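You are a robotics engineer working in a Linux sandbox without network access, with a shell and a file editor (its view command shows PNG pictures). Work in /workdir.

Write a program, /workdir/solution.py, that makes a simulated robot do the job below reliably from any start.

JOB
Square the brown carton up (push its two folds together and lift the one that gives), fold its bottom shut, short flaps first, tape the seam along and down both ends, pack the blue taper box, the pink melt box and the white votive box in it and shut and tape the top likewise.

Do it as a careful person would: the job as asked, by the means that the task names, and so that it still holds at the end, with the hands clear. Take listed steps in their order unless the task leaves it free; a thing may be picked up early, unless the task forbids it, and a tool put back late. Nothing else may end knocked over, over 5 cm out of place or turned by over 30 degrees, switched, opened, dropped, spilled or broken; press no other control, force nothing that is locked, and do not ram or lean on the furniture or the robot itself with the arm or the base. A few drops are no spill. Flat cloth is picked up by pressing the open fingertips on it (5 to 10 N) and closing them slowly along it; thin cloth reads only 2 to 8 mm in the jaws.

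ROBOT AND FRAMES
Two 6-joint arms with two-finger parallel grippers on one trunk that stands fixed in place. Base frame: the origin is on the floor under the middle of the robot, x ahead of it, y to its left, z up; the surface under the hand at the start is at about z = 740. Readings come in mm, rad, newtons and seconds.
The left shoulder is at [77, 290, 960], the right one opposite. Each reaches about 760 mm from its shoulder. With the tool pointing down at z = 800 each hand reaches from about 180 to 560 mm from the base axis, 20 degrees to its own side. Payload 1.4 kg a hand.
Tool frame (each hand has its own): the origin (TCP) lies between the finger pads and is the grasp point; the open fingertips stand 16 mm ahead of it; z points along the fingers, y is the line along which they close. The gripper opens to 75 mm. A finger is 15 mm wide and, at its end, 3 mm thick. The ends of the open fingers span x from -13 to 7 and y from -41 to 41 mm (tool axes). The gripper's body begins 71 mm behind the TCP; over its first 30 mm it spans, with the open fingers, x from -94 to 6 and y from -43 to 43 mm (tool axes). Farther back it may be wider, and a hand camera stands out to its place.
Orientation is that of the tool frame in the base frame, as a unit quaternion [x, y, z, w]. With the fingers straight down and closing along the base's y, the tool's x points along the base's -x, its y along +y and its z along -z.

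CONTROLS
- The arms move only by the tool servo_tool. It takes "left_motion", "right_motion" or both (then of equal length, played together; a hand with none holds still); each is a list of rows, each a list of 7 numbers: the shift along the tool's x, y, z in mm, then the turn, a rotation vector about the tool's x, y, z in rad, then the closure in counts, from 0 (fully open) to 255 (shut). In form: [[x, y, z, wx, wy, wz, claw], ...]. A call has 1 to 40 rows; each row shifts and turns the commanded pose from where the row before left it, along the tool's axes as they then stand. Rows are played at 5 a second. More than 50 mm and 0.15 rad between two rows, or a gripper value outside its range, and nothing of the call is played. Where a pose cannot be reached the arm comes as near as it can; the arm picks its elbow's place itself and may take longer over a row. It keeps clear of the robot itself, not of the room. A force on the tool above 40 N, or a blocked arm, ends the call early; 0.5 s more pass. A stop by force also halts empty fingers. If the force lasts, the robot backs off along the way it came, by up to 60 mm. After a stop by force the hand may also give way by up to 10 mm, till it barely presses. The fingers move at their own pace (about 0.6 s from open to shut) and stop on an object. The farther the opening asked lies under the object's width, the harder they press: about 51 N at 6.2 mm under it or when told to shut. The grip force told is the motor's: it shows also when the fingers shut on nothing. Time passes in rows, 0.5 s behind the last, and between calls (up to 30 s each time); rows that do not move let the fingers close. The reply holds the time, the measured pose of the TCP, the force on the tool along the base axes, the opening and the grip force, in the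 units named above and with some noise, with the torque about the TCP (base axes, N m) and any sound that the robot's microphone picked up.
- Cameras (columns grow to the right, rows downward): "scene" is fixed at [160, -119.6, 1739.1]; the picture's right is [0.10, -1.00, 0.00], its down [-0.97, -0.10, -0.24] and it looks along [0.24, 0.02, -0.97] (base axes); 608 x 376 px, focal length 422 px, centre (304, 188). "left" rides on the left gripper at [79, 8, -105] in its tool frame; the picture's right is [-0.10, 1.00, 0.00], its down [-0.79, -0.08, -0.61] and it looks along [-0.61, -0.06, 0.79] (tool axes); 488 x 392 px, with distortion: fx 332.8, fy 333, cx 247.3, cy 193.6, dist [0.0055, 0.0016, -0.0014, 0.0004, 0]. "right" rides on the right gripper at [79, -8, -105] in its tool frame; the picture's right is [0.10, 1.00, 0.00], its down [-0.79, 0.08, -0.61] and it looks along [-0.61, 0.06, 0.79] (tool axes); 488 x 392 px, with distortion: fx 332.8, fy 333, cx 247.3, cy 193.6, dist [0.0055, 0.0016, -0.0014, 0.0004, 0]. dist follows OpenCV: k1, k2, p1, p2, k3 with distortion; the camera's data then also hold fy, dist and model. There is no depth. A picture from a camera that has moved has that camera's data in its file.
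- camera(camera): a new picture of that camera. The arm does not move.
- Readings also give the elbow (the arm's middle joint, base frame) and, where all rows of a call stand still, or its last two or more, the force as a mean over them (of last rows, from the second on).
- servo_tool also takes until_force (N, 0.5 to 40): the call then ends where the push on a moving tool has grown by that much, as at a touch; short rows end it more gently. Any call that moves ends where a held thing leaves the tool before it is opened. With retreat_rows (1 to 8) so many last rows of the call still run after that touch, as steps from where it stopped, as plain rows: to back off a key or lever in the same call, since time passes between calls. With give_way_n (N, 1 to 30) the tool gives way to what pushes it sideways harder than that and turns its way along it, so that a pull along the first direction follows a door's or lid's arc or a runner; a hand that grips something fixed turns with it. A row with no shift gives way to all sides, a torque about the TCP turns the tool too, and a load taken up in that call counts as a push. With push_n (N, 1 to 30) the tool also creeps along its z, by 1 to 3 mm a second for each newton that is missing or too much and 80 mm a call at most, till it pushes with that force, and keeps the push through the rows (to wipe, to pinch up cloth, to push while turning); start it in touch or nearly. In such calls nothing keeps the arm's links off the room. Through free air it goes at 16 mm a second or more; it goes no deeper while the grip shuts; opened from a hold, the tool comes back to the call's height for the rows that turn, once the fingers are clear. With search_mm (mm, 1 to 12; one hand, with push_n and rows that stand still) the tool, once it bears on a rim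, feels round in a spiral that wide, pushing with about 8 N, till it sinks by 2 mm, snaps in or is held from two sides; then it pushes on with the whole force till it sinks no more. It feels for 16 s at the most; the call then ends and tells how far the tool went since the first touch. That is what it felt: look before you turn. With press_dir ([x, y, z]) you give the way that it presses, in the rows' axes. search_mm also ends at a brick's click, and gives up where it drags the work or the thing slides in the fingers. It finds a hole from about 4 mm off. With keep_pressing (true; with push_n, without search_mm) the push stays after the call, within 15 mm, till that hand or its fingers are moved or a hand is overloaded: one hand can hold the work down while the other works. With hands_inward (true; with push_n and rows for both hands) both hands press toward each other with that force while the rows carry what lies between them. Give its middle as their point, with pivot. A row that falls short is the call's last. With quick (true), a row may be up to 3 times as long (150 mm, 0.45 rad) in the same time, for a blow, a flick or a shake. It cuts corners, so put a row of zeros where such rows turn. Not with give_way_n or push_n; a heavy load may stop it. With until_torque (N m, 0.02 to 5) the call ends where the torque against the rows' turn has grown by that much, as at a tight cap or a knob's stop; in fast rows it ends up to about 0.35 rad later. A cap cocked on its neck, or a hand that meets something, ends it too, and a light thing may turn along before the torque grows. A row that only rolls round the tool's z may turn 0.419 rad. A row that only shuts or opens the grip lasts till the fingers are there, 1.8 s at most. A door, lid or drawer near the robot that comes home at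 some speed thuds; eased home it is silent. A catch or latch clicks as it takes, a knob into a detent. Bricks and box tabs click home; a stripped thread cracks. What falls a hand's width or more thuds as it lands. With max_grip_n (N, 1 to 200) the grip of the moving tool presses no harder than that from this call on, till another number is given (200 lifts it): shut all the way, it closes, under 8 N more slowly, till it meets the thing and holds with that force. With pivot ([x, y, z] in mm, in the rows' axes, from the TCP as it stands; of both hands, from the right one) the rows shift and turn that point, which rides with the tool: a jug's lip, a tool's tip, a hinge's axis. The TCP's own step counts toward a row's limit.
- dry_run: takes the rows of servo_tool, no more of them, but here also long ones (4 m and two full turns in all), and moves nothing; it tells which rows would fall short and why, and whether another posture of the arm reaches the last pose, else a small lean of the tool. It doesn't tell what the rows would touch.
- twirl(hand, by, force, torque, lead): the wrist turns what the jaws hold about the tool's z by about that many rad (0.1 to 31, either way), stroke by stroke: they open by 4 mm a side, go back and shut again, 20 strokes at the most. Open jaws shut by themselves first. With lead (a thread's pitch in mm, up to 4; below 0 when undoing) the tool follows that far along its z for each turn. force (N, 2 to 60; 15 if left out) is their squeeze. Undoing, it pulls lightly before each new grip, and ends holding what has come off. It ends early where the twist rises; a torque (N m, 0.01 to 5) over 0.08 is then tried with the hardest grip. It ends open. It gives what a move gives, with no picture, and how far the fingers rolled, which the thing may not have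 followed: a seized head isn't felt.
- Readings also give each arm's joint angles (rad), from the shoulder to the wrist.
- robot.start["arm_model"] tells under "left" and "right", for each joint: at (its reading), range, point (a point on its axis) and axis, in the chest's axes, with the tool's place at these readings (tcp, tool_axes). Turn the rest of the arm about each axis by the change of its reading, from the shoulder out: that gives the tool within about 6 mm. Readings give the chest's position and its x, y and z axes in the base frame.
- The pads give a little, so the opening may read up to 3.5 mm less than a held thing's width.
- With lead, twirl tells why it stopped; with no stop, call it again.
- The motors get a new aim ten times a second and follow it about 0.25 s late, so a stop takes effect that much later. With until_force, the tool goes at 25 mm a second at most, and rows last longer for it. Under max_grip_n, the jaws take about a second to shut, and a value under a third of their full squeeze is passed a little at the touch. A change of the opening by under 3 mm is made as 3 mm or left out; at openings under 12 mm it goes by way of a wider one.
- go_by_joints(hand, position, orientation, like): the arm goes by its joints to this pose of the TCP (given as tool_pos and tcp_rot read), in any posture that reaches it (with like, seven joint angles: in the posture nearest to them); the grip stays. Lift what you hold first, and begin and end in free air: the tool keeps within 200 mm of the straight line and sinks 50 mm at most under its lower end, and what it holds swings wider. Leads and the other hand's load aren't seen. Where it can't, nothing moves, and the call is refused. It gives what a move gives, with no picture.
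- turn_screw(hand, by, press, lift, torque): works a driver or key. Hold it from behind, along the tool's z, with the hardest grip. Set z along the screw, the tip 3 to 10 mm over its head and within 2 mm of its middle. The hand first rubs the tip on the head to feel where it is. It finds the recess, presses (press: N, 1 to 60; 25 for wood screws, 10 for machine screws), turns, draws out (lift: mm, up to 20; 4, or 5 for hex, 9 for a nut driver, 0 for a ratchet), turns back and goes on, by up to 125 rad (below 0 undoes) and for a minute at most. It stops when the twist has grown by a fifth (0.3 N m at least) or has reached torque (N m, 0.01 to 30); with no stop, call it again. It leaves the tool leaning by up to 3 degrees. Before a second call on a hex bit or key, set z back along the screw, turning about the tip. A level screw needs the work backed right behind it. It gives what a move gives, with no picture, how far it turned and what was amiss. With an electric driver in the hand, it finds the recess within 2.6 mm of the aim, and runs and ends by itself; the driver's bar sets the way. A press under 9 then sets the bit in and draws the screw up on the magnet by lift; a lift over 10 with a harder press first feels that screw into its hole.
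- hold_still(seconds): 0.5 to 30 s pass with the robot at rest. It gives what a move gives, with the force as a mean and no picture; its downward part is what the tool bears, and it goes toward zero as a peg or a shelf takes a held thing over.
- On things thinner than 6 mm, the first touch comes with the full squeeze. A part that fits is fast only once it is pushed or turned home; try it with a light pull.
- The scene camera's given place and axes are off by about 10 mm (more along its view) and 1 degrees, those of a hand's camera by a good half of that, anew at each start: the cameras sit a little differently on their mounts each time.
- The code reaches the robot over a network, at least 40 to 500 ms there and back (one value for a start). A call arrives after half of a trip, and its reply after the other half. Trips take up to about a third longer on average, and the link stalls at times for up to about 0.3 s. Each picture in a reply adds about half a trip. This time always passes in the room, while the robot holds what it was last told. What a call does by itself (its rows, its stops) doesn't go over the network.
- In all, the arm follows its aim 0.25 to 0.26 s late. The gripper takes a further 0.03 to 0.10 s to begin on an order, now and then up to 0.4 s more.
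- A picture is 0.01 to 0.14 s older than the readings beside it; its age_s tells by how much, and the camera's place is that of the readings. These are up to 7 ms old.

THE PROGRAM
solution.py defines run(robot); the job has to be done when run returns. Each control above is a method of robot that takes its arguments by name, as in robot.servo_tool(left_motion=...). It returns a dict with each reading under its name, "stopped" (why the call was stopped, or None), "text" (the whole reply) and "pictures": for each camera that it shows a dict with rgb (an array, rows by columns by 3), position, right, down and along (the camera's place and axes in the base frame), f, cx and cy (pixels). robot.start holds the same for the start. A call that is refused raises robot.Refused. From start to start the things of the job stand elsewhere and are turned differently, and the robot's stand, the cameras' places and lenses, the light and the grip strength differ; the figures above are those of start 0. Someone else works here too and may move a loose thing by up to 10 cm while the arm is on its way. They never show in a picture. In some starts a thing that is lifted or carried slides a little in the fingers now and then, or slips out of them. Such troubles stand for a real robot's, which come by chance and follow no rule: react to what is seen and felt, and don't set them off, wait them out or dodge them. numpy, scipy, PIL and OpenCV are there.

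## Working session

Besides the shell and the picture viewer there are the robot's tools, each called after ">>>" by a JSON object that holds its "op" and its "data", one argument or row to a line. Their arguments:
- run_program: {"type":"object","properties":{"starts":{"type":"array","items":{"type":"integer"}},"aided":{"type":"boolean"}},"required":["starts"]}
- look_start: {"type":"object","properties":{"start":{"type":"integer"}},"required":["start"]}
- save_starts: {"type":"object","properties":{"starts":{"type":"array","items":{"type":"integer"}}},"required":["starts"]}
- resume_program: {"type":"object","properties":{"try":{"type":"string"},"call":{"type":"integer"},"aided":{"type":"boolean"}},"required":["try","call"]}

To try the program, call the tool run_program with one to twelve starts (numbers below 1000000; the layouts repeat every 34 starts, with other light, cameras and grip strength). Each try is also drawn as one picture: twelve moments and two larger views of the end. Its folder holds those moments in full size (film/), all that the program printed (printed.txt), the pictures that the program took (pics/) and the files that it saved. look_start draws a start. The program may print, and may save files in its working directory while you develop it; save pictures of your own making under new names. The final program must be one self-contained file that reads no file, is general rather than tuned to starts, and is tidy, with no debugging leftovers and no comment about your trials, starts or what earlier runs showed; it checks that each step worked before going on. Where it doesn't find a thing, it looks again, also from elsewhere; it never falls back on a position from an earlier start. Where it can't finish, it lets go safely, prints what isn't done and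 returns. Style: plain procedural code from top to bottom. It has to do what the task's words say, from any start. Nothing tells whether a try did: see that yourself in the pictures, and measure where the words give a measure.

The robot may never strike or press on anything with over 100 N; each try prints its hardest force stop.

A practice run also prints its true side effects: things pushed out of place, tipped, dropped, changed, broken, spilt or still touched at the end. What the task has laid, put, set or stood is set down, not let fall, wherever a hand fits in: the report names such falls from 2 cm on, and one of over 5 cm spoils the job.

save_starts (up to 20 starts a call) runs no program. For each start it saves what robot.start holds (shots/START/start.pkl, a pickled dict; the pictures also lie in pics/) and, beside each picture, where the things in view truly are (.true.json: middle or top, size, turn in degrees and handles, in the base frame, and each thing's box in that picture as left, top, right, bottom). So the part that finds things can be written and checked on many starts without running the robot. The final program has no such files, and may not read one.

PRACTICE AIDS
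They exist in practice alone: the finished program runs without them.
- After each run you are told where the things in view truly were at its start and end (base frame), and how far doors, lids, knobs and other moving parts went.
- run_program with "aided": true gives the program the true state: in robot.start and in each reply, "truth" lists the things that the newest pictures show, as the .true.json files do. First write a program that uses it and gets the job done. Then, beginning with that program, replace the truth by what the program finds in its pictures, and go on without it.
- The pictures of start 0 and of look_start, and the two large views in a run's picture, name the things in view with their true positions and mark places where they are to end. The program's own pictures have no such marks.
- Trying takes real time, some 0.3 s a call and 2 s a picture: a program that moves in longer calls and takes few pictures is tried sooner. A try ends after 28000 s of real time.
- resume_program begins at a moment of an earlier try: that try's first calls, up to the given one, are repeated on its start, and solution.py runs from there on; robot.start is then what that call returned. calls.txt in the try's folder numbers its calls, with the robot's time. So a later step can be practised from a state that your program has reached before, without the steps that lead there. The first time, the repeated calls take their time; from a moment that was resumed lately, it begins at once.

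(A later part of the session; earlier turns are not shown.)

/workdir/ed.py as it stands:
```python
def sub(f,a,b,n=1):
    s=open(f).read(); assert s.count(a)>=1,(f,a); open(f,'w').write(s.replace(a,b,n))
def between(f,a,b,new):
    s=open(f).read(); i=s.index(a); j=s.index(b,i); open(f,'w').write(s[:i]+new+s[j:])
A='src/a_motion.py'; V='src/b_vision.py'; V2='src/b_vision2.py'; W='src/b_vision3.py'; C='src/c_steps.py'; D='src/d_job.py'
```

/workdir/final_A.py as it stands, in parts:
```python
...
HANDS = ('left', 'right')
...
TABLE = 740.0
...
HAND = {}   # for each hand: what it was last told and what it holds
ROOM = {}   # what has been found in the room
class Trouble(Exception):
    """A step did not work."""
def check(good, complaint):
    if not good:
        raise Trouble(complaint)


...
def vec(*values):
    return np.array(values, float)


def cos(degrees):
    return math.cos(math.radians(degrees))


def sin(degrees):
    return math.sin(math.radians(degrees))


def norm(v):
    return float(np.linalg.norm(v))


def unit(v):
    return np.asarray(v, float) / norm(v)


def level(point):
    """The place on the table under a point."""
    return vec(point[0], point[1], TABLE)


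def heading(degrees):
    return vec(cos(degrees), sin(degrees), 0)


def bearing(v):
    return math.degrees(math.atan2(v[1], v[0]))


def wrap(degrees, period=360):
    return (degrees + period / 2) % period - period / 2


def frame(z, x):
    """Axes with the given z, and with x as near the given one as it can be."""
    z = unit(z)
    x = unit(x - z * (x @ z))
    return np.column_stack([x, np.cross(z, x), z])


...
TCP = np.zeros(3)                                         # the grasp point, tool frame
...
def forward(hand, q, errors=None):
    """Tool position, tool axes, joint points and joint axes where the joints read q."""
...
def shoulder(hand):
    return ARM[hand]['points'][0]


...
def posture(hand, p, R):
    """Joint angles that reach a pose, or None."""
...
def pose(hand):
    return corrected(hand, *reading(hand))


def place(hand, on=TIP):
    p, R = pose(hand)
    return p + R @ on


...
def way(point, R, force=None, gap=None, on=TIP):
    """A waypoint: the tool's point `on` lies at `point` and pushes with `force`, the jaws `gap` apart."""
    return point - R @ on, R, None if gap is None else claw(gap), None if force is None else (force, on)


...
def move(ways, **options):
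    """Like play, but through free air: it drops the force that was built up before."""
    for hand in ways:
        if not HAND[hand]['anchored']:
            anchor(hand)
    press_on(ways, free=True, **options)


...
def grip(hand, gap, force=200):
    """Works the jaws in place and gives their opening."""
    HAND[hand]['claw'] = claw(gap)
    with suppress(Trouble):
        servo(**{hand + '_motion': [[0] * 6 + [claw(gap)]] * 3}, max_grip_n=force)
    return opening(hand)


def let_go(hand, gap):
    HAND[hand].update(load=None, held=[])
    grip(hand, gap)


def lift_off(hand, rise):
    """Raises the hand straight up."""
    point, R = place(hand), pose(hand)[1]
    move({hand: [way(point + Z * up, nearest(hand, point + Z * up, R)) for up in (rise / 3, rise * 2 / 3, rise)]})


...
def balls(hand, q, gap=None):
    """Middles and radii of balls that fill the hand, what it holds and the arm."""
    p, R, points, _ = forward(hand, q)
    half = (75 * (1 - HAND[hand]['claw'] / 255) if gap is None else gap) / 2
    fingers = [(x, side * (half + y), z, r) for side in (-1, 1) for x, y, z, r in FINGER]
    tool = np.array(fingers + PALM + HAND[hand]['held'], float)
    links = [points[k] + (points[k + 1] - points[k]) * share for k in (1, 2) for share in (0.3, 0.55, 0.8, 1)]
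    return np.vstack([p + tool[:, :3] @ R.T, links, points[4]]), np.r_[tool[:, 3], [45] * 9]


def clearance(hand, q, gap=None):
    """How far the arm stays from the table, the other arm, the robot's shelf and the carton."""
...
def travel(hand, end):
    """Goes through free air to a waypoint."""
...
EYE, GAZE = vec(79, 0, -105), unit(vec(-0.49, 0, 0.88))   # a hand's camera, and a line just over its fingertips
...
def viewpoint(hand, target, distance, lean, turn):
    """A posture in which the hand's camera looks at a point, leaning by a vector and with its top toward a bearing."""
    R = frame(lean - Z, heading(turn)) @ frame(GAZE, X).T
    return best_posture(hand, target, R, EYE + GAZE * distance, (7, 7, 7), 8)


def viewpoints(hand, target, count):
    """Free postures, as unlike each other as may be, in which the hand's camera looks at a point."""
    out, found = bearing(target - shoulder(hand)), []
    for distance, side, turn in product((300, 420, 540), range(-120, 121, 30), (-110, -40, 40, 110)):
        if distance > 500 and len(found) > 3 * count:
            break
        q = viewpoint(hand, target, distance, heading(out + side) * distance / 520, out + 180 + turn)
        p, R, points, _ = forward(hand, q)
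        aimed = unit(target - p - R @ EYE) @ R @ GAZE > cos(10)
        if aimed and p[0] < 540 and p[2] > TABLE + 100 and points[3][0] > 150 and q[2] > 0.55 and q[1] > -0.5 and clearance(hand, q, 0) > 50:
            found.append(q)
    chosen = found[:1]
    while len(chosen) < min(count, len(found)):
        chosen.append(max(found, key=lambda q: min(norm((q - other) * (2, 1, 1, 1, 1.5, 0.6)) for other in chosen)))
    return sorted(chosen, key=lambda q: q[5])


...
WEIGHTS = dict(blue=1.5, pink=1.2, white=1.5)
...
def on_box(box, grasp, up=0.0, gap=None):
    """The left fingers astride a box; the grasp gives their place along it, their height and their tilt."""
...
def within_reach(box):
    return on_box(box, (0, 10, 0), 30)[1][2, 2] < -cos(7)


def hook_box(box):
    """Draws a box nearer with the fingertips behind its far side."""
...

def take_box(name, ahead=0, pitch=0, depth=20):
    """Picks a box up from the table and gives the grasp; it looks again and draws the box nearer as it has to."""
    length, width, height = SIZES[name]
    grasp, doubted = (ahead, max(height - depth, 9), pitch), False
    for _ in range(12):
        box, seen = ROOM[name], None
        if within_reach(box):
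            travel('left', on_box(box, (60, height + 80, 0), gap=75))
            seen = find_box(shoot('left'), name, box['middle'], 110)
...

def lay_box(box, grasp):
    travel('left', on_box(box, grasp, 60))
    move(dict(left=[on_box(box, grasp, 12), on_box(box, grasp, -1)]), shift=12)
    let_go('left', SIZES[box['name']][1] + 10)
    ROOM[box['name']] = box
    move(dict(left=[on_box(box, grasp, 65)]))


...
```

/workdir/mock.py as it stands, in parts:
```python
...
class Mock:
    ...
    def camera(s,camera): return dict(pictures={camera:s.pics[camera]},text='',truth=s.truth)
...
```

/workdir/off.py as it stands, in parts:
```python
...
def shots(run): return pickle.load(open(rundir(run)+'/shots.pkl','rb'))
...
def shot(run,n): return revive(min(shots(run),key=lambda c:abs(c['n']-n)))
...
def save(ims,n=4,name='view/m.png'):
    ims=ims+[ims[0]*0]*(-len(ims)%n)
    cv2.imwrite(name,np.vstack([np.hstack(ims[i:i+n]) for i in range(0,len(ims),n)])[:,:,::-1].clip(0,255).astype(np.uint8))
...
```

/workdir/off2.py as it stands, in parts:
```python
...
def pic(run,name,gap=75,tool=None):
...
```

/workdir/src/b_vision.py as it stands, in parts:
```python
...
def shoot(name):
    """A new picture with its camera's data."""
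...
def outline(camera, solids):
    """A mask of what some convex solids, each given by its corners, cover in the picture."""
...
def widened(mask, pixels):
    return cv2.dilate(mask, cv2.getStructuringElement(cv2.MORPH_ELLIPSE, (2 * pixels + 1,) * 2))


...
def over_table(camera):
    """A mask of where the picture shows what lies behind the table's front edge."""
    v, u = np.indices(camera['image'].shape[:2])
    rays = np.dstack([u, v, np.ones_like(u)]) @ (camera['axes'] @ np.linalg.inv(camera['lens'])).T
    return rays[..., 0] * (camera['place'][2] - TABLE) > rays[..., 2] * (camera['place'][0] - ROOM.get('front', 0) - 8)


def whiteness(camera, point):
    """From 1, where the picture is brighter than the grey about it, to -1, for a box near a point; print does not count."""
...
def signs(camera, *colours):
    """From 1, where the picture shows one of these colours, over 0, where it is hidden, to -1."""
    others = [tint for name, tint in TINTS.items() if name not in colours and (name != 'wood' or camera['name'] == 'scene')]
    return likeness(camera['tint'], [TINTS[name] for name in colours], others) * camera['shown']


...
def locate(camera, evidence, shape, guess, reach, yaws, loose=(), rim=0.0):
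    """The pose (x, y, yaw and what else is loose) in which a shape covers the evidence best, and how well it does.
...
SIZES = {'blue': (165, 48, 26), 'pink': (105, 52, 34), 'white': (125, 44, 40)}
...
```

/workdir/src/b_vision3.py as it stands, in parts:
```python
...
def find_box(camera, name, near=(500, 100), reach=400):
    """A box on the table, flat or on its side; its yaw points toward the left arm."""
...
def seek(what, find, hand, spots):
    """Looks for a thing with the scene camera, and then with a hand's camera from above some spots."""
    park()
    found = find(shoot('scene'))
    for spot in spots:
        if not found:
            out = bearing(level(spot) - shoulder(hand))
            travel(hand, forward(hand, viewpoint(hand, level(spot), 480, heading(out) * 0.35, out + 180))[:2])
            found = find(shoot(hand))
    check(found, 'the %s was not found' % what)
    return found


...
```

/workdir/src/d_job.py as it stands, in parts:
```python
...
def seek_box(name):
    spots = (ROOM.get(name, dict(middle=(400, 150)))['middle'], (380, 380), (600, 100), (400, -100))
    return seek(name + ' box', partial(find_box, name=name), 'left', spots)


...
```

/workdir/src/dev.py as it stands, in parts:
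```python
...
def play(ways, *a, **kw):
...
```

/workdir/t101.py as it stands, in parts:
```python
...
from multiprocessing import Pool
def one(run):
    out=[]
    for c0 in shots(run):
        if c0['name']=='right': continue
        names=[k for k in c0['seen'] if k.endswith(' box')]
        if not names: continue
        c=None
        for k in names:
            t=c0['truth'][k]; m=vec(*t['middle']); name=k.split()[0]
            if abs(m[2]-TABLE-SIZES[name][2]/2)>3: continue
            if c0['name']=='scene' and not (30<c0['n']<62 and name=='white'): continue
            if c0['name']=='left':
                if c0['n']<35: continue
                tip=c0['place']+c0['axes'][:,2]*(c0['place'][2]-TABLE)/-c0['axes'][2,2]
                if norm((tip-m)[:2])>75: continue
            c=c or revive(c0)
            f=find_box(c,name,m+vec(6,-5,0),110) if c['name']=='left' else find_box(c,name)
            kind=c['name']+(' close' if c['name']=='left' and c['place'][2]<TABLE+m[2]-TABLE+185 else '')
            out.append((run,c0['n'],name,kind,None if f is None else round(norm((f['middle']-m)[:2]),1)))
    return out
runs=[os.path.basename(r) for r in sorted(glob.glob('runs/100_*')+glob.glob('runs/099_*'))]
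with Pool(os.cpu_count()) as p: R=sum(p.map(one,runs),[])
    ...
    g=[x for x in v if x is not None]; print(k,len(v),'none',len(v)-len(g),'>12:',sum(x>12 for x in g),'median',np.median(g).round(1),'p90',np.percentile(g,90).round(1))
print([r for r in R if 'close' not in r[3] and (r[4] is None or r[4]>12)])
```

```bash
cd /workdir; python - <<'P'
exec(open('off.py').read())
c=shots('100_start156')[30]; print(c['n'],c['name'],{k:c['truth'][k] for k in c['seen'] if 'box' in k} , [ (k,v) for k,v in c['truth'].items() if 'box' in k][:1])
P
cat t89.py | head -12
```

```text
87 left {'pink melt box': {'name': 'pink melt box', 'centre': [415.0, 380.0, 757.0], 'size': [105.0, 52.0, 34.0], 'yaw': -89.0, 'tilt': 0, 'foot_top_z': [740.0, 774.0]}, 'white votive box': {'name': 'white votive box', 'centre': [479.0, 57.0, 760.0], 'size': [125.0, 44.0, 40.0], 'yaw': -39.0, 'tilt': 0, 'foot_top_z': [740.0, 780.0]}} [('blue taper box', {'name': 'blue taper box', 'centre': [412.0, 541.0, 753.0], 'size': [165.0, 48.0, 26.0], 'yaw': 91.0, 'tilt': 0, 'foot_top_z': [740.0, 766.0]})]
exec(open('off.py').read())
import sys
run=sys.argv[1]; a0,b0=map(int,sys.argv[2:4]); key=sys.argv[4]
old=pickle.load(open(rundir(run)+'/states.pkl','rb')); w=old.get('where') or {}
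for n,s in sorted(old['states'].items()):
    if not a0<=n<=b0: continue
    at_call(run,n); ARM.update(old['arm'])
    t=[v for k,v in DEV['truth'].items() if key in k and (k.endswith('box') or k.endswith('gun'))][0]
    h='right' if key=='gun' else 'left'
    print(n,w.get(n),'%.1f'%LINK['now']['time_s'],'tip',ints(place(h)),'w%.0f'%opening(h),'F',ints(LINK['now'][h+'_ft_force']),'thing',ints(t['centre']),t['yaw'],t['tilt'])
```

```bash
cd /workdir; sed -i "s/t\['middle'\]/t['centre']/" t101.py; python - <<'P'
exec(open('ed.py').read())
between(C,'def take_box(','def lay_box(','''def straddle(box, grasp):
    """Lowers the open fingers astride a box till they feel the table, and from there to the grasp. True if they got down."""
    ahead, height, _ = grasp
    move(dict(left=[on_box(box, (ahead, height, 0))]), shift=15)
    if place('left')[2] > TABLE + height + 6:
        return False
    p, R = on_box(box, (ahead, 0, 0))[:2]
    play(dict(left=[way(p, R, -Z * force, on=TCP) for force in (0, 4, 8)]), shift=5)
    move(dict(left=[on_box(box, grasp, np.clip(place('left')[2] - TABLE, -10, 1))]), shift=6)
    return True


def take_box(name, ahead=0, pitch=0, depth=20):
    """Picks a box up from the table and gives the grasp; it looks again and draws the box nearer as it has to."""
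    length, width, height = SIZES[name]
    grasp, doubted, view = (ahead, max(height - depth, 9), pitch), False, 80
    for _ in range(12):
        box, seen = ROOM[name], None
        if within_reach(box):
            travel('left', on_box(box, (view * 0.75, height + view, 0), gap=75))
            seen = find_box(shoot('left'), name, box['middle'], 110)
            view = view if seen else 210 - view
        else:
            hook_box(box)
        ROOM[name] = seen or seek_box(name)
        if not seen or norm(seen['middle'] - box['middle']) > 25:
            continue
        travel('left', on_box(seen, (*grasp[:2], 0), 45, min(75, width + 22)))
        still = find_box(shoot('left'), name, seen['middle'], 110)
        if not doubted and not (still and norm(still['middle'] - seen['middle']) < 12):
            doubted = True
            continue
        if straddle(seen, grasp) and np.abs(grip('left', 0, 25) - vec(width, height)).min() < 6:
            (p, R), along = pose('left'), heading(seen['yaw'])
            inside = [(*(R.T @ (seen['middle'] + along * share * (length / 2 - 22) + Z * height / 2 - p)), 32) for share in (-1, 0, 1)]
            tip = place('left') - seen['middle']
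            taken = tip @ along, tip[2], math.degrees(math.asin(R[:, 2] @ along))
            HAND['left'].update(load=(Z * WEIGHTS[name], np.array(inside[1][:3])), held=inside, taken=(seen, taken))
            move(dict(left=[on_box(seen, taken, 70)]), shift=15)
            return taken
        let_go('left', 75)
        lift_off('left', 70)
    raise Trouble('the %s box could not be picked up' % name)


''')
sub(V2,'''def viewpoints(hand, target, count):''','''def good_view(hand, target, q):
    """Whether a posture is free and easy for the arm, and aims the hand's camera at a point."""
    p, R, points, _ = forward(hand, q)
    aimed = unit(target - p - R @ EYE) @ R @ GAZE > cos(10)
    easy = p[0] < 540 and points[3][0] > 150 and q[2] > 0.55 and q[1] > -0.5
    return aimed and easy and p[2] > TABLE + 100 and clearance(hand, q, 0) > 50


def lookout(hand, target):
    """A free posture in which the hand's camera looks down on a point, or None."""
    out = bearing(target - shoulder(hand))
    for turn, distance in product((0, 70, -70, 110, -110), (480, 380)):
        q = viewpoint(hand, target, distance, heading(out + turn) * 0.35, out + 180 + turn)
        if good_view(hand, target, q):
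            return q
    return None


def viewpoints(hand, target, count):''')
between(V2,'''        p, R, points, _ = forward(hand, q)
        aimed = unit(target - p - R @ EYE) @ R @ GAZE > cos(10)
        if aimed''','''            found.append(q)''','''        if good_view(hand, target, q):
''')
between(W,'''    for spot in spots:
        if not found:''','''    check(found''','''    for spot in spots:
        q = None if found else lookout(hand, level(spot))
        if q is not None:
            travel(hand, forward(hand, q)[:2])
            found = find(shoot(hand))
''')
P
cat > t102.py <<'E'
exec(open('off2.py').read())
for h in HANDS:
    out=heading(90 if h=='left' else -100); HAND[h]['q']=posture(h,level(shoulder(h))+out*290+Z*300,frame(out*sin(20)-Z*cos(20),-out))
def var(hand,target):
    out = bearing(target - shoulder(hand))
    for turn, distance in product((0, 70, -70, 110, -110), (480, 380)):
        q = viewpoint(hand, target, distance, heading(out + turn) * 0.35, out + 180 + turn)
        if good_view(hand, target, q): return '%4d/%d'%(turn,distance)
    return '    -   '
for hand,ys in (('left',range(-100,651,100)),('right',range(-650,101,100))):
    print(hand,list(ys))
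    for x in (270,310,360,420,500,600,700,780): print(x,' '.join(var(hand,vec(x,y,TABLE)) for y in ys))
ROOM['front']=249
for n,g in (('461_left',75),('463_left',66),('465_left',75),('480_left',75),('482_scene',75)):
    c=pic('102_start200',n,g); near=vec(314,231,740); reach=110 if 'left' in n else 400
    at,fit=locate(c,whiteness(c,near),partial(box_shape,SIZES['white'],lid=True),(*near[:2],0),reach,range(0,180,10),(),0.7); print(n,at.round(),np.round(fit,2),find_box(c,'white',near,reach))
for n in (434,440,446,450,452,454):
    c=pic('102_start201','%d_left'%n); print(n,find_box(c,'pink',(305,430),110))
E
python t102.py; sed -i "s/runs=\[os/runs=[os/; s/glob.glob('runs\/099_\*'))\]/glob.glob('runs\/099_*'))][::2]/" t101.py; (time timeout 200 python t101.py src) 2>&1 | grep -v '^$\|user\|sys'
```

```text
left [-100, 0, 100, 200, 300, 400, 500, 600]
270    0/480    0/480    0/380    0/380    0/380    0/380    0/380    0/480
310    0/480    0/480    0/380    0/380    0/380    0/380    0/380    0/480
360    0/480    0/480    0/480    0/380    0/380    0/380    0/480    0/480
420    0/480    0/480    0/480    0/480    0/480    0/480    0/480    0/480
500    0/480    0/480    0/480    0/480    0/480    0/480    0/480    0/480
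600    0/480    0/480    0/480    0/480    0/480    0/480    0/480    0/480
700     -       0/480    0/480    0/480    0/480    0/480    0/480    0/480
780     -        -        -       0/480    0/480    0/480     -        -   
right [-650, -550, -450, -350, -250, -150, -50, 50]
270    0/480    0/380    0/380    0/380    0/380    0/380    0/380    0/480
310    0/480    0/380    0/380    0/380    0/380    0/380    0/380    0/480
360    0/480    0/480    0/380    0/380    0/380    0/380    0/480    0/480
420    0/480    0/480    0/480    0/480    0/480    0/480    0/480    0/480
500    0/480    0/480    0/480    0/480    0/480    0/480    0/480    0/480
600    0/480    0/480    0/480    0/480    0/480    0/480    0/480    0/480
700    0/480    0/480    0/480    0/480    0/480    0/480    0/480    0/480
780     -        -       0/480    0/480    0/480    0/480     -        -   
#2 l box  at(304,236,93) fit(89,88)
461_left [304. 236.  93.] [     0.9      0.9 176790.6] {'name': 'white', 'middle': array([303.5, 236.5, 740. ]), 'yaw': np.float64(92.69999999999999)}
#2 l box  at(277,154,94) fit(28,54)
463_left [278. 153.  94.] [     0.2      0.6 113136.9] {'name': 'white', 'middle': array([277. , 153.5, 740. ]), 'yaw': np.float64(93.89999999999999)}
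#2 l box  at(303,236,94) fit(71,88)
465_left [303. 236.  94.] [     0.7      0.9 154785.9] {'name': 'white', 'middle': array([303. , 235.5, 740. ]), 'yaw': np.float64(93.59999999999998)}
#2 l box  at(304,237,93) fit(76,87)
480_left [304. 237.  93.] [     0.8      0.9 156712.2] {'name': 'white', 'middle': array([303.5, 237. , 740. ]), 'yaw': np.float64(92.69999999999999)}
#2 s box NOT FOUND at(708,-208,90) fit(77,52)
482_scene [634. 357.  98.] [   0.2    0.8 3861.4] None
#2 l box  at(314,442,92) fit(100,100)
434 {'name': 'pink', 'middle': array([313.5, 442.5, 740. ]), 'yaw': np.float64(-87.9)}
#2 l box  at(318,456,86) fit(28,85)
440 {'name': 'pink', 'middle': array([318.5, 455.5, 740. ]), 'yaw': np.float64(-93.89999999999998)}
#2 l box  at(313,442,92) fit(100,100)
446 {'name': 'pink', 'middle': array([313., 442., 740.]), 'yaw': np.float64(-87.9)}
#2 l box  at(326,451,86) fit(75,83)
450 {'name': 'pink', 'middle': array([325.5, 451. , 740. ]), 'yaw': np.float64(-94.0)}
#2 l box  at(318,458,85) fit(37,84)
452 {'name': 'pink', 'middle': array([318.5, 458. , 740. ]), 'yaw': np.float64(-94.9)}
#2 l box  at(317,457,87) fit(31,83)
454 {'name': 'pink', 'middle': array([317., 457., 740.]), 'yaw': np.float64(-93.10000000000002)}
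#2 s box  white (612,90,90) err(-4,6,1) fit(100,99)
#2 s box  white (612,90,90) err(-4,0,1) fit(100,99)
#2 s box  white (612,90,90) err(-4,0,1) fit(100,99)
#2 s box  white (612,90,90) err(-4,0,1) fit(100,99)
#2 s box  white (612,90,90) err(-4,0,1) fit(100,99)
#2 s box  white (612,90,90) err(-4,0,1) fit(100,99)
#2 s box  white (612,90,90) err(-4,0,1) fit(100,99)
#2 l box  blue (377,168,189) err(-5,2,2) fit(73,74)
#2 l box  blue (377,168,189) err(-6,0,1) fit(68,78)
#2 l box  pink (490,57,171) err(-1,3,0) fit(99,71)
#2 l box  pink (490,57,171) err(1,2,1) fit(100,90)
#2 l box  white (509,98,70) err(-2,2,1) fit(98,93)
#2 l box NOT FOUND at(600,-6,90) fit(58,-1)
#2 l box  white (509,98,70) err(-2,2,1) fit(100,92)
#2 l box NOT FOUND at(593,-6,114) fit(57,4)
#2 s box  white (558,176,142) err(-12,9,0) fit(100,92)
#2 s box  white (558,176,142) err(2,1,0) fit(100,93)
#2 s box  white (558,176,142) err(2,1,0) fit(100,92)
#2 s box  white (558,176,142) err(2,1,0) fit(100,92)
#2 s box  white (558,176,142) err(2,1,0) fit(100,92)
#2 s box  white (558,176,142) err(2,1,0) fit(100,93)
#2 s box  white (558,176,142) err(2,1,0) fit(100,93)
#2 l box  pink (411,109,187) err(0,4,-1) fit(100,100)
#2 l box  pink (411,109,187) err(-2,4,-1) fit(98,79)
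#2 s box  white (526,139,166) err(1,2,-1) fit(100,96)
#2 l box  white (526,139,166) err(-4,6,-1) fit(80,97)
#2 l box  white (526,139,166) err(-7,8,-1) fit(80,79)
#2 l box  blue (539,208,186) err(0,5,-1) fit(81,99)
#2 l box  blue (539,208,186) err(-3,6,-1) fit(63,71)
#2 l box  blue (372,305,91) err(-2,1,-1) fit(80,99)
#2 l box  blue (372,305,91) err(-2,0,-1) fit(74,82)
#2 l box  pink (370,616,272) err(-2,2,-1) fit(100,100)
#2 l box  pink (370,616,272) err(-4,3,-1) fit(100,100)
#2 l box  white (372,481,271) err(-1,2,-1) fit(76,87)
#2 l box  white (372,481,271) err(-2,4,-1) fit(61,70)
#2 s box  white (641,47,152) err(3,-11,0) fit(100,97)
#2 s box  white (641,47,152) err(-1,1,0) fit(100,96)
#2 s box  white (641,47,152) err(-1,1,0) fit(100,96)
#2 s box  white (641,47,152) err(-1,1,0) fit(100,97)
#2 s box  white (641,47,152) err(-1,1,0) fit(100,97)
#2 s box  white (641,47,152) err(-1,1,0) fit(100,97)
#2 s box  white (641,47,152) err(-1,1,0) fit(100,97)
#2 l box  blue (456,144,178) err(-4,3,0) fit(77,92)
#2 l box  blue (456,144,178) err(-8,4,0) fit(65,74)
#2 l box  pink (389,23,191) err(-6,-1,-1) fit(99,100)
#2 l box  pink (389,23,191) err(0,2,0) fit(93,89)
#2 l box  white (485,39,170) err(-7,4,0) fit(62,99)
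#2 l box  white (485,39,170) err(3,1,-2) fit(70,92)
#2 s box  white (613,126,191) err(-8,-16,0) fit(99,100)
#2 s box  white (613,126,191) err(-2,-2,0) fit(100,100)
#2 s box  white (613,126,191) err(-2,-2,0) fit(100,100)
#2 s box  white (613,126,191) err(-2,-2,0) fit(100,100)
#2 s box  white (613,126,191) err(-2,-2,0) fit(100,100)
#2 s box  white (613,126,191) err(-2,-2,0) fit(100,100)
#2 s box  white (613,126,191) err(-2,-2,0) fit(100,100)
#2 l box  blue (485,228,185) err(-2,2,0) fit(84,100)
#2 l box  blue (485,228,185) err(0,4,0) fit(68,79)
#2 l box  pink (465,116,114) err(0,0,0) fit(64,92)
#2 l box  pink (465,116,114) err(0,0,0) fit(100,94)
#2 l box  white (516,114,187) err(-7,2,0) fit(80,100)
#2 l box  white (516,114,187) err(-1,3,1) fit(95,98)
#2 l box  blue (366,587,270) err(0,6,1) fit(82,100)
#2 l box  blue (366,587,270) err(0,4,0) fit(78,81)
#2 l box  pink (368,422,270) err(0,2,1) fit(100,100)
#2 l box  pink (368,422,270) err(0,4,1) fit(100,94)
#2 l box  white (368,277,90) err(-2,0,0) fit(96,77)
#2 l box NOT FOUND at(335,202,90) fit(22,40)
#2 l box  white (368,277,90) err(-3,2,1) fit(88,76)
#2 l box  white (368,277,90) err(-4,2,-2) fit(37,45)
#2 s box  white (553,79,182) err(-15,-5,2) fit(100,99)
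#2 s box  white (553,79,182) err(-6,0,1) fit(100,98)
#2 s box  white (553,79,182) err(-6,0,1) fit(100,97)
#2 s box  white (553,79,182) err(-6,0,1) fit(100,98)
#2 s box  white (553,79,182) err(-6,0,1) fit(100,98)
#2 s box  white (553,79,182) err(-6,0,1) fit(100,98)
#2 s box  white (553,79,182) err(-6,0,1) fit(100,98)
#2 l box  blue (394,181,180) err(-5,0,0) fit(75,97)
#2 l box  blue (394,181,180) err(-7,1,0) fit(63,75)
#2 l box  pink (386,63,183) err(-2,0,-1) fit(100,98)
#2 l box  pink (386,63,183) err(-1,-1,-1) fit(100,84)
#2 l box  white (486,76,182) err(-10,0,1) fit(78,100)
#2 l box  white (486,76,182) err(-3,0,2) fit(73,99)
#2 s box  white (614,112,106) err(0,6,-1) fit(99,95)
#2 s box  white (614,112,106) err(2,1,-1) fit(100,95)
#2 s box  white (614,112,106) err(2,1,-1) fit(100,95)
#2 s box  white (614,112,106) err(2,1,-1) fit(100,94)
#2 s box  white (614,112,106) err(2,1,-1) fit(100,95)
#2 s box  white (614,112,106) err(2,1,-1) fit(100,95)
#2 s box  white (614,112,106) err(2,1,-1) fit(100,94)
#2 l box  pink (359,116,202) err(-4,-1,0) fit(100,100)
#2 l box  pink (359,116,202) err(0,3,0) fit(96,90)
#2 l box  blue (500,104,70) err(1,2,-1) fit(80,100)
#2 l box  blue (500,104,70) err(2,0,-1) fit(63,74)
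#2 l box  white (521,82,124) err(0,4,1) fit(98,87)
#2 l box  white (521,82,124) err(3,-2,0) fit(63,72)
#2 l box  blue (316,407,272) err(-2,-1,-1) fit(77,100)
#2 l box  blue (316,407,272) err(-4,3,-1) fit(74,89)
#2 l box  pink (317,567,271) err(-3,1,-1) fit(94,100)
#2 l box  pink (317,567,271) err(-3,2,0) fit(100,97)
#2 l box  white (315,231,90) err(-2,1,-2) fit(96,91)
#2 l box  white (340,315,271) err(-2,0,0) fit(90,100)
#2 l box  white (340,315,271) err(-2,1,0) fit(43,94)
#2 l box  white (333,244,108) err(-2,-2,1) fit(92,94)
#2 l box  white (333,244,108) err(0,0,-3) fit(31,69)
#2 s box  white (620,-39,181) err(0,-13,-1) fit(99,89)
#2 s box  white (620,-39,181) err(4,-9,-1) fit(99,90)
#2 s box  white (620,-39,181) err(5,-9,0) fit(99,88)
#2 s box  white (620,-39,181) err(5,-9,0) fit(99,88)
#2 s box  white (620,-39,181) err(4,-9,-1) fit(99,88)
#2 s box  white (620,-39,181) err(5,-9,0) fit(99,89)
#2 s box  white (620,-39,181) err(4,-9,-1) fit(99,89)
#2 l box  pink (464,-10,149) err(-2,9,-1) fit(96,84)
#2 l box  pink (464,-10,149) err(6,5,1) fit(96,77)
#2 l box  blue (498,93,191) err(-6,6,0) fit(71,90)
#2 l box  blue (498,93,191) err(-5,4,1) fit(64,72)
#2 l box  white (446,-27,171) err(-4,6,0) fit(72,100)
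#2 l box  blue (378,406,270) err(-2,4,0) fit(59,100)
#2 l box  blue (378,406,270) err(-1,-3,-1) fit(56,83)
#2 l box  pink (377,571,271) err(-1,4,-1) fit(88,100)
#2 l box  pink (377,571,271) err(-1,4,-1) fit(84,92)
#2 l box  white (377,227,90) err(-2,13,0) fit(84,96)
#2 l box  white (377,227,90) err(0,4,-2) fit(41,76)
#2 s box  white (700,106,105) err(-12,1,-1) fit(100,97)
#2 s box  white (700,106,105) err(-3,1,-1) fit(100,97)
#2 s box  white (700,106,105) err(-3,1,-1) fit(100,96)
#2 s box  white (700,106,105) err(-3,1,-1) fit(100,96)
#2 s box  white (700,106,105) err(-3,1,-1) fit(100,97)
#2 s box  white (700,106,105) err(-3,1,-1) fit(100,96)
#2 s box  white (700,106,105) err(-3,1,-1) fit(100,97)
#2 l box  blue (458,185,155) err(-3,1,-1) fit(86,86)
#2 l box  blue (458,185,155) err(-4,2,0) fit(66,70)
#2 l box  pink (473,65,176) err(-4,1,-1) fit(100,100)
#2 l box  pink (473,65,176) err(-2,3,0) fit(100,89)
#2 l box  white (530,58,153) err(-5,5,0) fit(89,100)
#2 l box  white (530,58,153) err(-4,0,-1) fit(96,100)
#2 l box  blue (403,539,271) err(4,1,0) fit(82,100)
#2 l box  blue (403,539,271) err(4,2,0) fit(83,81)
#2 l box  pink (406,377,270) err(1,1,0) fit(100,99)
#2 l box  pink (406,377,270) err(2,0,0) fit(100,94)
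#2 l box  white (409,228,91) err(-1,3,-1) fit(95,100)
#2 l box  white (409,228,91) err(-1,4,-1) fit(58,62)
#2 s box  white (541,98,142) err(-4,31,0) fit(100,77)
#2 s box  white (541,98,142) err(2,2,1) fit(100,80)
#2 s box  white (541,98,142) err(2,2,2) fit(100,82)
#2 s box  white (541,98,142) err(2,2,2) fit(100,80)
#2 s box  white (541,98,142) err(2,2,1) fit(99,79)
#2 s box  white (541,98,142) err(2,2,2) fit(99,80)
#2 s box  white (541,98,142) err(2,2,2) fit(99,81)
#2 l box  blue (391,189,84) err(-2,0,-2) fit(73,95)
#2 l box  blue (391,189,84) err(0,3,-1) fit(63,70)
#2 l box  pink (538,227,194) err(-2,1,0) fit(100,100)
#2 l box  pink (538,227,194) err(2,3,0) fit(99,94)
#2 l box  white (518,74,163) err(-4,2,-1) fit(89,99)
#2 l box  blue (274,595,272) err(0,-2,-1) fit(77,100)
#2 l box  blue (274,595,272) err(-2,0,-1) fit(76,82)
#2 l box  pink (274,429,272) err(-1,-1,-1) fit(100,100)
#2 l box  pink (274,429,272) err(-2,0,-1) fit(100,96)
#2 l box  pink (273,421,273) err(-1,-1,-1) fit(100,100)
#2 l box  pink (273,421,273) err(-2,0,-1) fit(100,95)
#2 l box  white (271,285,91) err(-2,0,-1) fit(96,88)
#2 l box NOT FOUND at(256,202,91) fit(16,55)
#2 l box  white (271,285,91) err(-4,0,1) fit(89,83)
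#2 l box NOT FOUND at(255,203,91) fit(14,54)
#2 l box  white (271,287,92) err(-3,0,0) fit(92,85)
#2 l box NOT FOUND at(255,205,92) fit(18,54)
#2 l box  white (271,287,92) err(-3,0,0) fit(91,85)
#2 l box NOT FOUND at(254,208,91) fit(19,55)
#2 s box  white (275,197,97) err(12,6,0) fit(100,100)
#2 s box  white (275,197,97) err(-3,5,0) fit(100,100)
#2 s box  white (275,197,97) err(-3,5,0) fit(100,100)
#2 s box  white (275,197,97) err(-3,5,0) fit(100,100)
#2 s box  white (275,197,97) err(-3,5,0) fit(100,100)
#2 s box  white (275,197,97) err(-3,5,0) fit(100,100)
#2 s box  white (275,197,97) err(-3,5,0) fit(100,100)
#2 l box  white (275,197,97) err(-2,3,-1) fit(95,80)
#2 l box  white (275,197,97) err(-16,-104,-5) fit(36,29)
#2 l box  white (275,197,97) err(-2,5,0) fit(96,78)
#2 l box  white (275,197,97) err(-6,74,-5) fit(35,43)
#2 l box  pink (394,100,163) err(-3,3,0) fit(100,99)
#2 l box  pink (394,100,163) err(0,4,0) fit(98,98)
#2 l box  blue (506,155,83) err(0,4,0) fit(77,90)
#2 l box  blue (506,155,83) err(2,8,0) fit(61,67)
#2 l box  blue (267,257,90) err(-1,2,-1) fit(67,100)
#2 l box  blue (267,257,90) err(0,2,0) fit(69,91)
#2 l box  pink (268,416,270) err(0,2,0) fit(100,100)
#2 l box  pink (268,416,270) err(0,2,0) fit(100,100)
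#2 l box NOT FOUND at(149,577,1) fit(42,25)
#2 l box  white (266,555,270) err(-22,92,-13) fit(57,33)
#2 l box  white (266,555,270) err(-2,4,2) fit(55,82)
#2 l box  white (266,555,270) err(-32,90,-6) fit(69,30)
#2 s box  white (672,-43,108) err(-14,6,0) fit(99,95)
#2 s box  white (672,-43,108) err(-3,-2,-1) fit(100,94)
#2 s box  white (672,-43,108) err(-3,-2,-1) fit(100,94)
#2 s box  white (672,-43,108) err(-3,-2,-1) fit(100,94)
#2 s box  white (672,-43,108) err(-3,-2,-1) fit(100,94)
#2 s box  white (672,-43,108) err(-3,-2,-1) fit(100,94)
#2 s box  white (672,-43,108) err(-3,-2,-1) fit(100,94)
#2 l box  blue (461,105,191) err(-6,1,0) fit(75,100)
#2 l box  blue (461,105,191) err(-6,1,0) fit(59,76)
#2 l box  pink (436,-2,177) err(-4,3,-1) fit(100,100)
#2 l box  pink (436,-2,177) err(-2,2,-1) fit(98,80)
#2 l box  white (479,57,141) err(-4,5,0) fit(88,85)
#2 l box  white (479,57,141) err(-24,20,1) fit(41,56)
#2 l box  white (479,57,141) err(-2,1,-1) fit(97,87)
#2 l box  white (479,57,141) err(-18,14,1) fit(53,57)
#2 l box  blue (412,541,271) err(-2,3,-1) fit(78,100)
#2 l box  blue (412,541,271) err(-2,1,-1) fit(71,80)
#2 l box  pink (415,380,271) err(-2,-1,0) fit(99,100)
#2 l box  pink (415,380,271) err(-2,0,0) fit(100,97)
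#2 l box  white (413,233,91) err(-4,4,0) fit(99,100)
#2 l box  white (413,233,91) err(-2,1,-1) fit(55,74)
#2 s box  white (555,207,157) err(8,7,1) fit(99,78)
#2 s box  white (555,207,157) err(0,6,1) fit(99,79)
#2 s box  white (555,207,157) err(0,6,1) fit(99,78)
#2 s box  white (555,207,157) err(0,6,1) fit(99,78)
#2 s box  white (555,207,157) err(0,6,1) fit(99,78)
#2 s box  white (555,207,157) err(0,6,1) fit(99,78)
#2 s box  white (555,207,157) err(0,6,1) fit(99,78)
#2 l box  blue (382,196,175) err(-6,3,-1) fit(77,84)
#2 l box  pink (396,113,174) err(-2,6,1) fit(62,71)
#2 l box  blue (382,196,175) err(-6,2,0) fit(65,67)
#2 l box  pink (396,113,174) err(-1,2,0) fit(100,100)
#2 l box  pink (396,113,174) err(0,1,-1) fit(98,92)
#2 l box  white (555,207,157) err(-5,2,-2) fit(99,85)
#2 l box  white (555,207,157) err(-18,8,-1) fit(49,63)
#2 l box  white (555,207,157) err(-2,3,-1) fit(97,90)
#2 l box  white (555,207,157) err(-33,13,1) fit(44,56)
#2 l box  blue (311,581,270) err(2,1,0) fit(78,100)
#2 l box  blue (311,581,270) err(2,4,-1) fit(77,88)
#2 l box  pink (310,422,271) err(0,0,-1) fit(100,100)
#2 l box  pink (329,472,271) err(2,-4,0) fit(96,83)
#2 l box  pink (330,474,271) err(1,-2,0) fit(99,93)
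#2 l box  pink (330,474,271) err(0,-2,0) fit(100,100)
#2 l box  pink (330,474,271) err(2,0,0) fit(100,97)
#2 l box  white (310,277,90) err(-2,4,0) fit(98,81)
#2 l box  white (310,277,90) err(-25,-76,0) fit(29,40)
#2 l box  white (310,277,90) err(-1,4,0) fit(93,72)
#2 l box  white (310,277,90) err(-26,-75,-1) fit(29,40)
('blue', 'left') 24 none 0 >12: 0 median 4.0 p90 6.3
('blue', 'left close') 18 none 0 >12: 0 median 4.3 p90 7.6
('pink', 'left') 25 none 0 >12: 0 median 2.7 p90 5.6
('pink', 'left close') 23 none 0 >12: 0 median 2.7 p90 4.5
('white', 'left') 34 none 1 >12: 1 median 4.0 p90 7.5
('white', 'left close') 29 none 7 >12: 10 median 7.6 p90 92.6
('white', 'scene') 85 none 0 >12: 7 median 3.5 p90 11.1
[('099_start109', 36, 'white', 'scene', 15.4), ('099_start113', 38, 'white', 'scene', 13.0), ('099_start113', 441, 'white', 'left', 13.2), ('099_start125', 36, 'white', 'scene', 31.2), ('099_start129', 39, 'white', 'scene', 13.2), ('099_start129', 444, 'white', 'left', None), ('100_start146', 36, 'white', 'scene', 17.9), ('100_start151', 36, 'white', 'scene', 15.8), ('100_start156', 35, 'white', 'scene', 15.7)]
real	0m22.648s
```

```bash
cd /workdir; python - <<'P'
exec(open('ed.py').read())
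between(V,'def whiteness(','def signs(','''def whiteness(camera, point):
    """From 1, where the picture is brighter than the bare table about it and has print near by, to -1, for a box near a point."""
    scale = camera['lens'][0, 0] / norm(point - camera['place'])
    smooth = cv2.GaussianBlur(camera['tint'][..., 0], (3, 3), 0)
    colour = cv2.blur(np.linalg.norm(camera['tint'][..., 1:], axis=-1), (3, 3))
    bright = cv2.morphologyEx(smooth, cv2.MORPH_CLOSE, np.ones((int(4 * scale) * 2 + 3,) * 2))
    ink = np.float32((bright - smooth > 0.12) & (bright > -0.3))
    lid, beside = (cv2.blur(ink, (int(size * scale) + 1,) * 2) > least for size, least in ((24, 0.03), (44, 0.01)))
    around, window, bare = -0.5, (int(170 * scale),) * 2, (colour < 0.12) & over_table(camera) & ~lid
    for _ in range(4):
        grey = np.float32(bare & (bright > around - 0.22))
        around = cv2.blur(bright * grey, window) / (cv2.blur(grey, window) + 1e-3)
    white = np.minimum((bright - around - 0.04) / 0.07, (0.19 - colour) / 0.05)
    return np.float32(np.clip(white, -1, 0.4 + 0.6 * beside)) * camera['shown']


''')
P
python - <<'P'
s=open('/workdir/t101.py').read()
s=s.replace("def one(run):\n","say=lambda *a: None\ndef one(run):\n").replace("if abs(m[2]-TABLE","if name!='white' or abs(m[2]-TABLE").replace("30<c0['n']<62","40<c0['n']<47").replace("[::2]","")
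s=s.replace("print([r for r in R if 'close' not in r[3] and (r[4] is None or r[4]>12)])","print([(r[0][-3:],r[1],r[3][-5:],r[4]) for r in R if (r[4] is None or r[4]>12)])")
open('/workdir/t101.py','w').write(s)
P
timeout 200 python t101.py old/src_102 2>&1 | grep -v '^#2' | cut -c1-1200;  timeout 200 python t101.py src 2>&1 | grep -v '^#2'| cut -c1-1200; python t102.py | grep '^4[6-8]._' | cut -c1-70
```

```text
('white', 'left') 70 none 0 >12: 1 median 4.2 p90 7.4
('white', 'left close') 63 none 16 >12: 16 median 3.6 p90 75.7
('white', 'scene') 83 none 0 >12: 0 median 3.9 p90 7.3
[('105', 79, 'close', None), ('105', 83, 'close', None), ('106', 92, 'close', 36.1), ('106', 94, 'left', 44.4), ('106', 484, 'close', None), ('106', 488, 'close', None), ('111', 525, 'close', 51.3), ('111', 529, 'close', 52.3), ('111', 543, 'close', None), ('111', 547, 'close', None), ('114', 98, 'close', 17.0), ('121', 419, 'close', None), ('121', 423, 'close', None), ('125', 472, 'close', None), ('125', 476, 'close', None), ('125', 490, 'close', None), ('125', 494, 'close', None), ('127', 434, 'close', None), ('127', 438, 'close', None), ('129', 51, 'close', 105.3), ('129', 55, 'close', 74.3), ('129', 446, 'close', 93.9), ('129', 450, 'close', 94.0), ('146', 422, 'close', None), ('146', 426, 'close', None), ('150', 87, 'close', 17.2), ('150', 91, 'close', 18.0), ('156', 87, 'close', 30.9), ('156', 91, 'close', 23.2), ('164', 75, 'close', 20.2), ('164', 79, 'close', 35.5), ('164', 519, 'close', 80.0), ('164', 523, 'close', 77.7)]
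('white', 'left') 70 none 0 >12: 1 median 4.2 p90 7.3
('white', 'left close') 63 none 11 >12: 7 median 4.0 p90 29.9
('white', 'scene') 83 none 14 >12: 0 median 4.2 p90 7.3
[('105', 79, 'close', None), ('106', 92, 'close', 35.2), ('106', 94, 'left', 45.9), ('106', 484, 'close', 30.3), ('106', 488, 'close', 30.5), ('121', 419, 'close', None), ('121', 423, 'close', None), ('125', 41, 'scene', None), ('125', 42, 'scene', None), ('125', 46, 'scene', None), ('125', 476, 'close', 85.9), ('125', 490, 'close', None), ('125', 494, 'close', None), ('127', 41, 'scene', None), ('127', 42, 'scene', None), ('127', 46, 'scene', None), ('127', 434, 'close', None), ('127', 438, 'close', 26.7), ('129', 51, 'close', None), ('129', 55, 'close', None), ('129', 446, 'close', 91.9), ('129', 450, 'close', 95.5), ('133', 499, 'close', None), ('133', 505, 'close', None), ('153', 475, 'close', None), ('157', 41, 'scene', None), ('157', 42, 'scene', None), ('157', 43, 'scene', None), ('157', 44, 'scene', None), ('157', 45, 'scene', None), ('164', 41, 'scene', None), ('164', 42, 'scene', None), ('164', 46, 'scene', None)]
461_left [304. 237.  93.] [     1.       0.6 177798.1] {'name': 'white
463_left [280. 301. 132.] [     0.4      0.3 123335.4] {'name': 'white
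465_left [303. 238.  93.] [     0.9      0.6 165247.2] {'name': 'white
480_left [304. 238.  93.] [     1.       0.6 167277.2] {'name': 'white
482_scene [640. 359.  90.] [   0.2    0.8 3957.4] None
```

```bash
cd /workdir; python - <<'P'
exec(open('ed.py').read())
sub(V,"    return np.float32(np.clip(white, -1, 0.4 + 0.6 * beside)) * camera['shown']","    return np.float32(np.clip(white, -1, 0.4 + 0.6 * beside if camera['name'] in HANDS else 1)) * camera['shown']")
sub(V,"    ink = np.float32((bright - smooth > 0.12) & (bright > -0.3))","    ink = np.float32((bright - smooth > 0.12) & (bright > -0.3) & (camera['name'] in HANDS))")
P
cat > t103.py <<'E'
exec(open('off2.py').read())
say=lambda *a: None
ims=[]
def show(c,near):
    ev=whiteness(c,near); shape=partial(box_shape,SIZES['white'],lid=True)
    at,fit=locate(c,ev,shape,(*near[:2],0),110,range(0,180,10),(),0.7)
    im=np.dstack([(ev+1)*127]*3); m=outline(c,shape(*at)); im[(m-cv2.erode(m,np.ones((5,5))))>0]=(255,0,0); ims.append(np.vstack([cv2.resize(x,(240,192)) for x in (c['image'],im)]))
ROOM['front']=249
for n,g in (('463_left',66),('465_left',75)): show(pic('102_start200',n,g),vec(314,231,740))
for r,n in (('099_start129',444),('099_start129',446),('099_start121',419),('099_start125',476),('099_start127',434),('099_start133',499)):
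    c=shot(r,n); show(c,level(c['truth']['white votive box']['centre']))
Image.fromarray(np.hstack(ims).astype(np.uint8)).save('/tmp/v.png')
E
python t103.py
```

```text
(no output)
```

View /tmp/v.png

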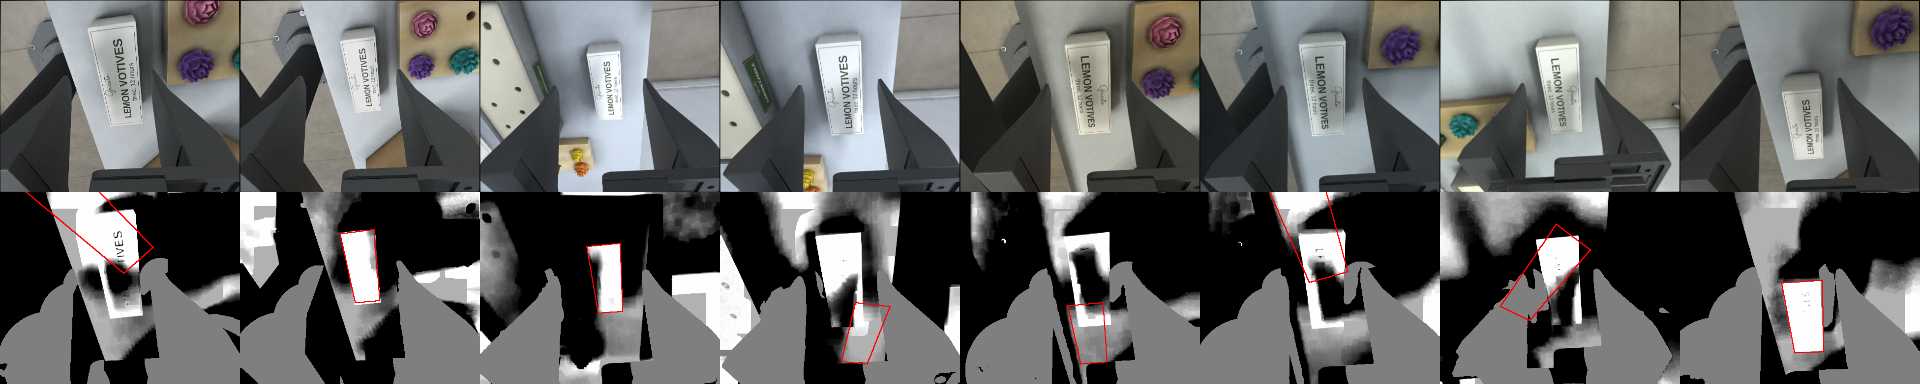

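```bash
cd /workdir; python - <<'P'
exec(open('ed.py').read())
between(V,'def whiteness(','def signs(','''def whiteness(camera, point):
    """From 1, where the picture is brighter than the bare table about it, to -1, for a box near a point.

    A hand's camera also makes out the print on its lid, which counts for more.
    """
    scale, near = camera['lens'][0, 0] / norm(point - camera['place']), camera['name'] in HANDS
    smooth = cv2.GaussianBlur(camera['tint'][..., 0], (3, 3), 0)
    colour = cv2.blur(np.linalg.norm(camera['tint'][..., 1:], axis=-1), (3, 3))
    bright = cv2.morphologyEx(smooth, cv2.MORPH_CLOSE, np.ones((int(4 * scale) * 2 + 3,) * 2))
    ink = np.uint8((bright - smooth > 0.1) & (bright > -0.35) & near)
    lid = cv2.morphologyEx(ink, cv2.MORPH_CLOSE, np.ones((int(10 * scale) * 2 + 1,) * 2))
    lid = cv2.morphologyEx(lid, cv2.MORPH_OPEN, np.ones((int(7 * scale) * 2 + 1,) * 2))
    beside = widened(lid, int(8 * scale))
    around, window, bare = -0.5, (int(170 * scale),) * 2, (colour < 0.12) & over_table(camera) & (beside == 0)
    for _ in range(4):
        grey = np.float32(bare & (bright > around - 0.22))
        around = cv2.blur(bright * grey, window) / (cv2.blur(grey, window) + 1e-3)
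    white = np.clip((bright - around - 0.04) / 0.07, 2.0 * lid - 1, 0.5 + 0.5 * beside if near else 1)
    return np.float32(np.minimum(white, np.clip((0.19 - colour) / 0.05, -1, 1))) * camera['shown']


''')
P
python t103.py;  timeout 200 python t101.py src 2>&1 | grep -v '^#2'| cut -c1-1200
```

```text
('white', 'left') 70 none 0 >12: 3 median 4.9 p90 9.1
('white', 'left close') 63 none 3 >12: 3 median 4.6 p90 10.5
('white', 'scene') 83 none 0 >12: 0 median 3.9 p90 7.3
[('105', 83, 'close', 21.2), ('106', 92, 'close', 34.2), ('106', 94, 'left', 52.5), ('113', 441, 'left', 13.2), ('113', 443, 'close', 13.0), ('133', 499, 'close', None), ('133', 505, 'close', None), ('153', 475, 'close', None), ('156', 85, 'left', 14.2)]
```

View /tmp/v.png

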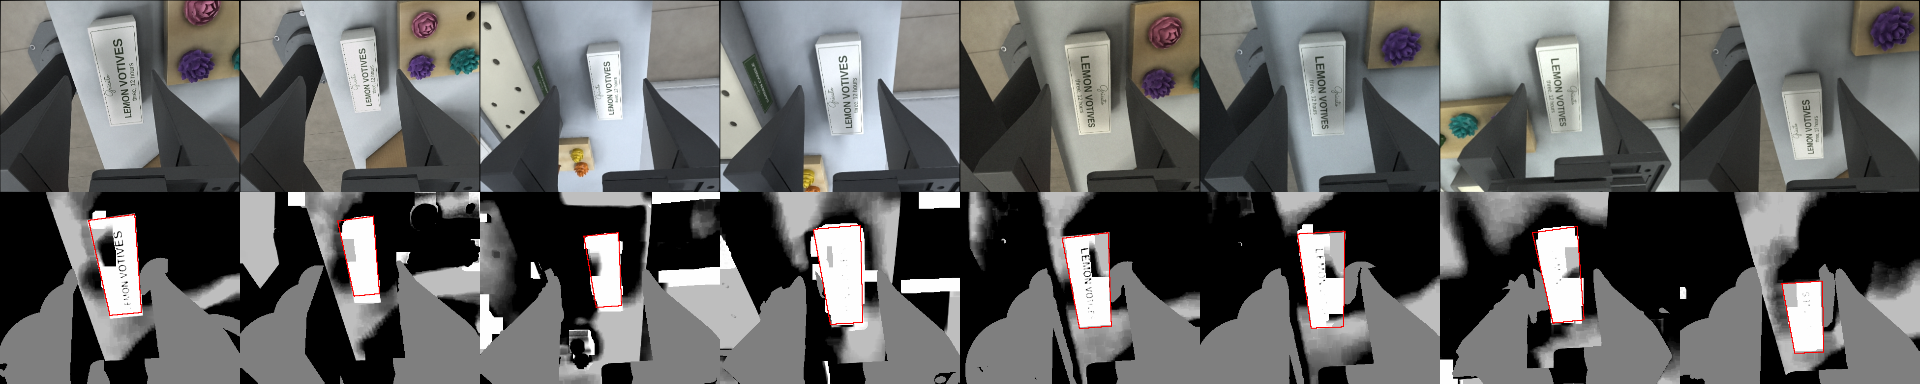

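```bash
cd /workdir; python - <<'P'
exec(open('ed.py').read())
between(V,'    lid = cv2.morphologyEx(ink,','    around, window, bare','''    lid = cv2.erode(cv2.dilate(ink, np.ones((int(10 * scale) * 2 + 1,) * 2)), np.ones((int(17 * scale) * 2 + 1,) * 2))
    beside = widened(lid, int(18 * scale))
''')
s=open('/workdir/t101.py').read()
s=s.replace("round(norm((f['middle']-m)[:2]),1)))","round(norm((f['middle']-m)[:2]),1), None if f is None else abs((f['middle']-m)@heading(t['yaw']+90))+abs(wrap(f['yaw']-t['yaw'],180))*0.5))")
s+="\nv=[r[5] for r in R if r[3]=='left' and r[5] is not None]; print('lateral',np.percentile(v,[50,80,90,97]).round(1))\n"
open('/workdir/t101.py','w').write(s)
P
python t103.py; timeout 200 python t101.py old/src_102 2>&1 | grep lateral; timeout 200 python t101.py src 2>&1 | grep -v '^#2'| cut -c1-1200
```

```text
lateral [2.3 3.6 4.  5.8]
('white', 'left') 70 none 0 >12: 1 median 4.4 p90 7.8
('white', 'left close') 63 none 3 >12: 3 median 3.2 p90 10.3
('white', 'scene') 83 none 0 >12: 0 median 3.9 p90 7.3
[('106', 92, 'close', 35.2), ('106', 94, 'left', 48.7), ('111', 105, 'close', 12.7), ('133', 499, 'close', None), ('133', 505, 'close', None), ('153', 475, 'close', None), ('156', 87, 'close', 12.7)]
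lateral [2.3 3.3 4.  6.1]
```

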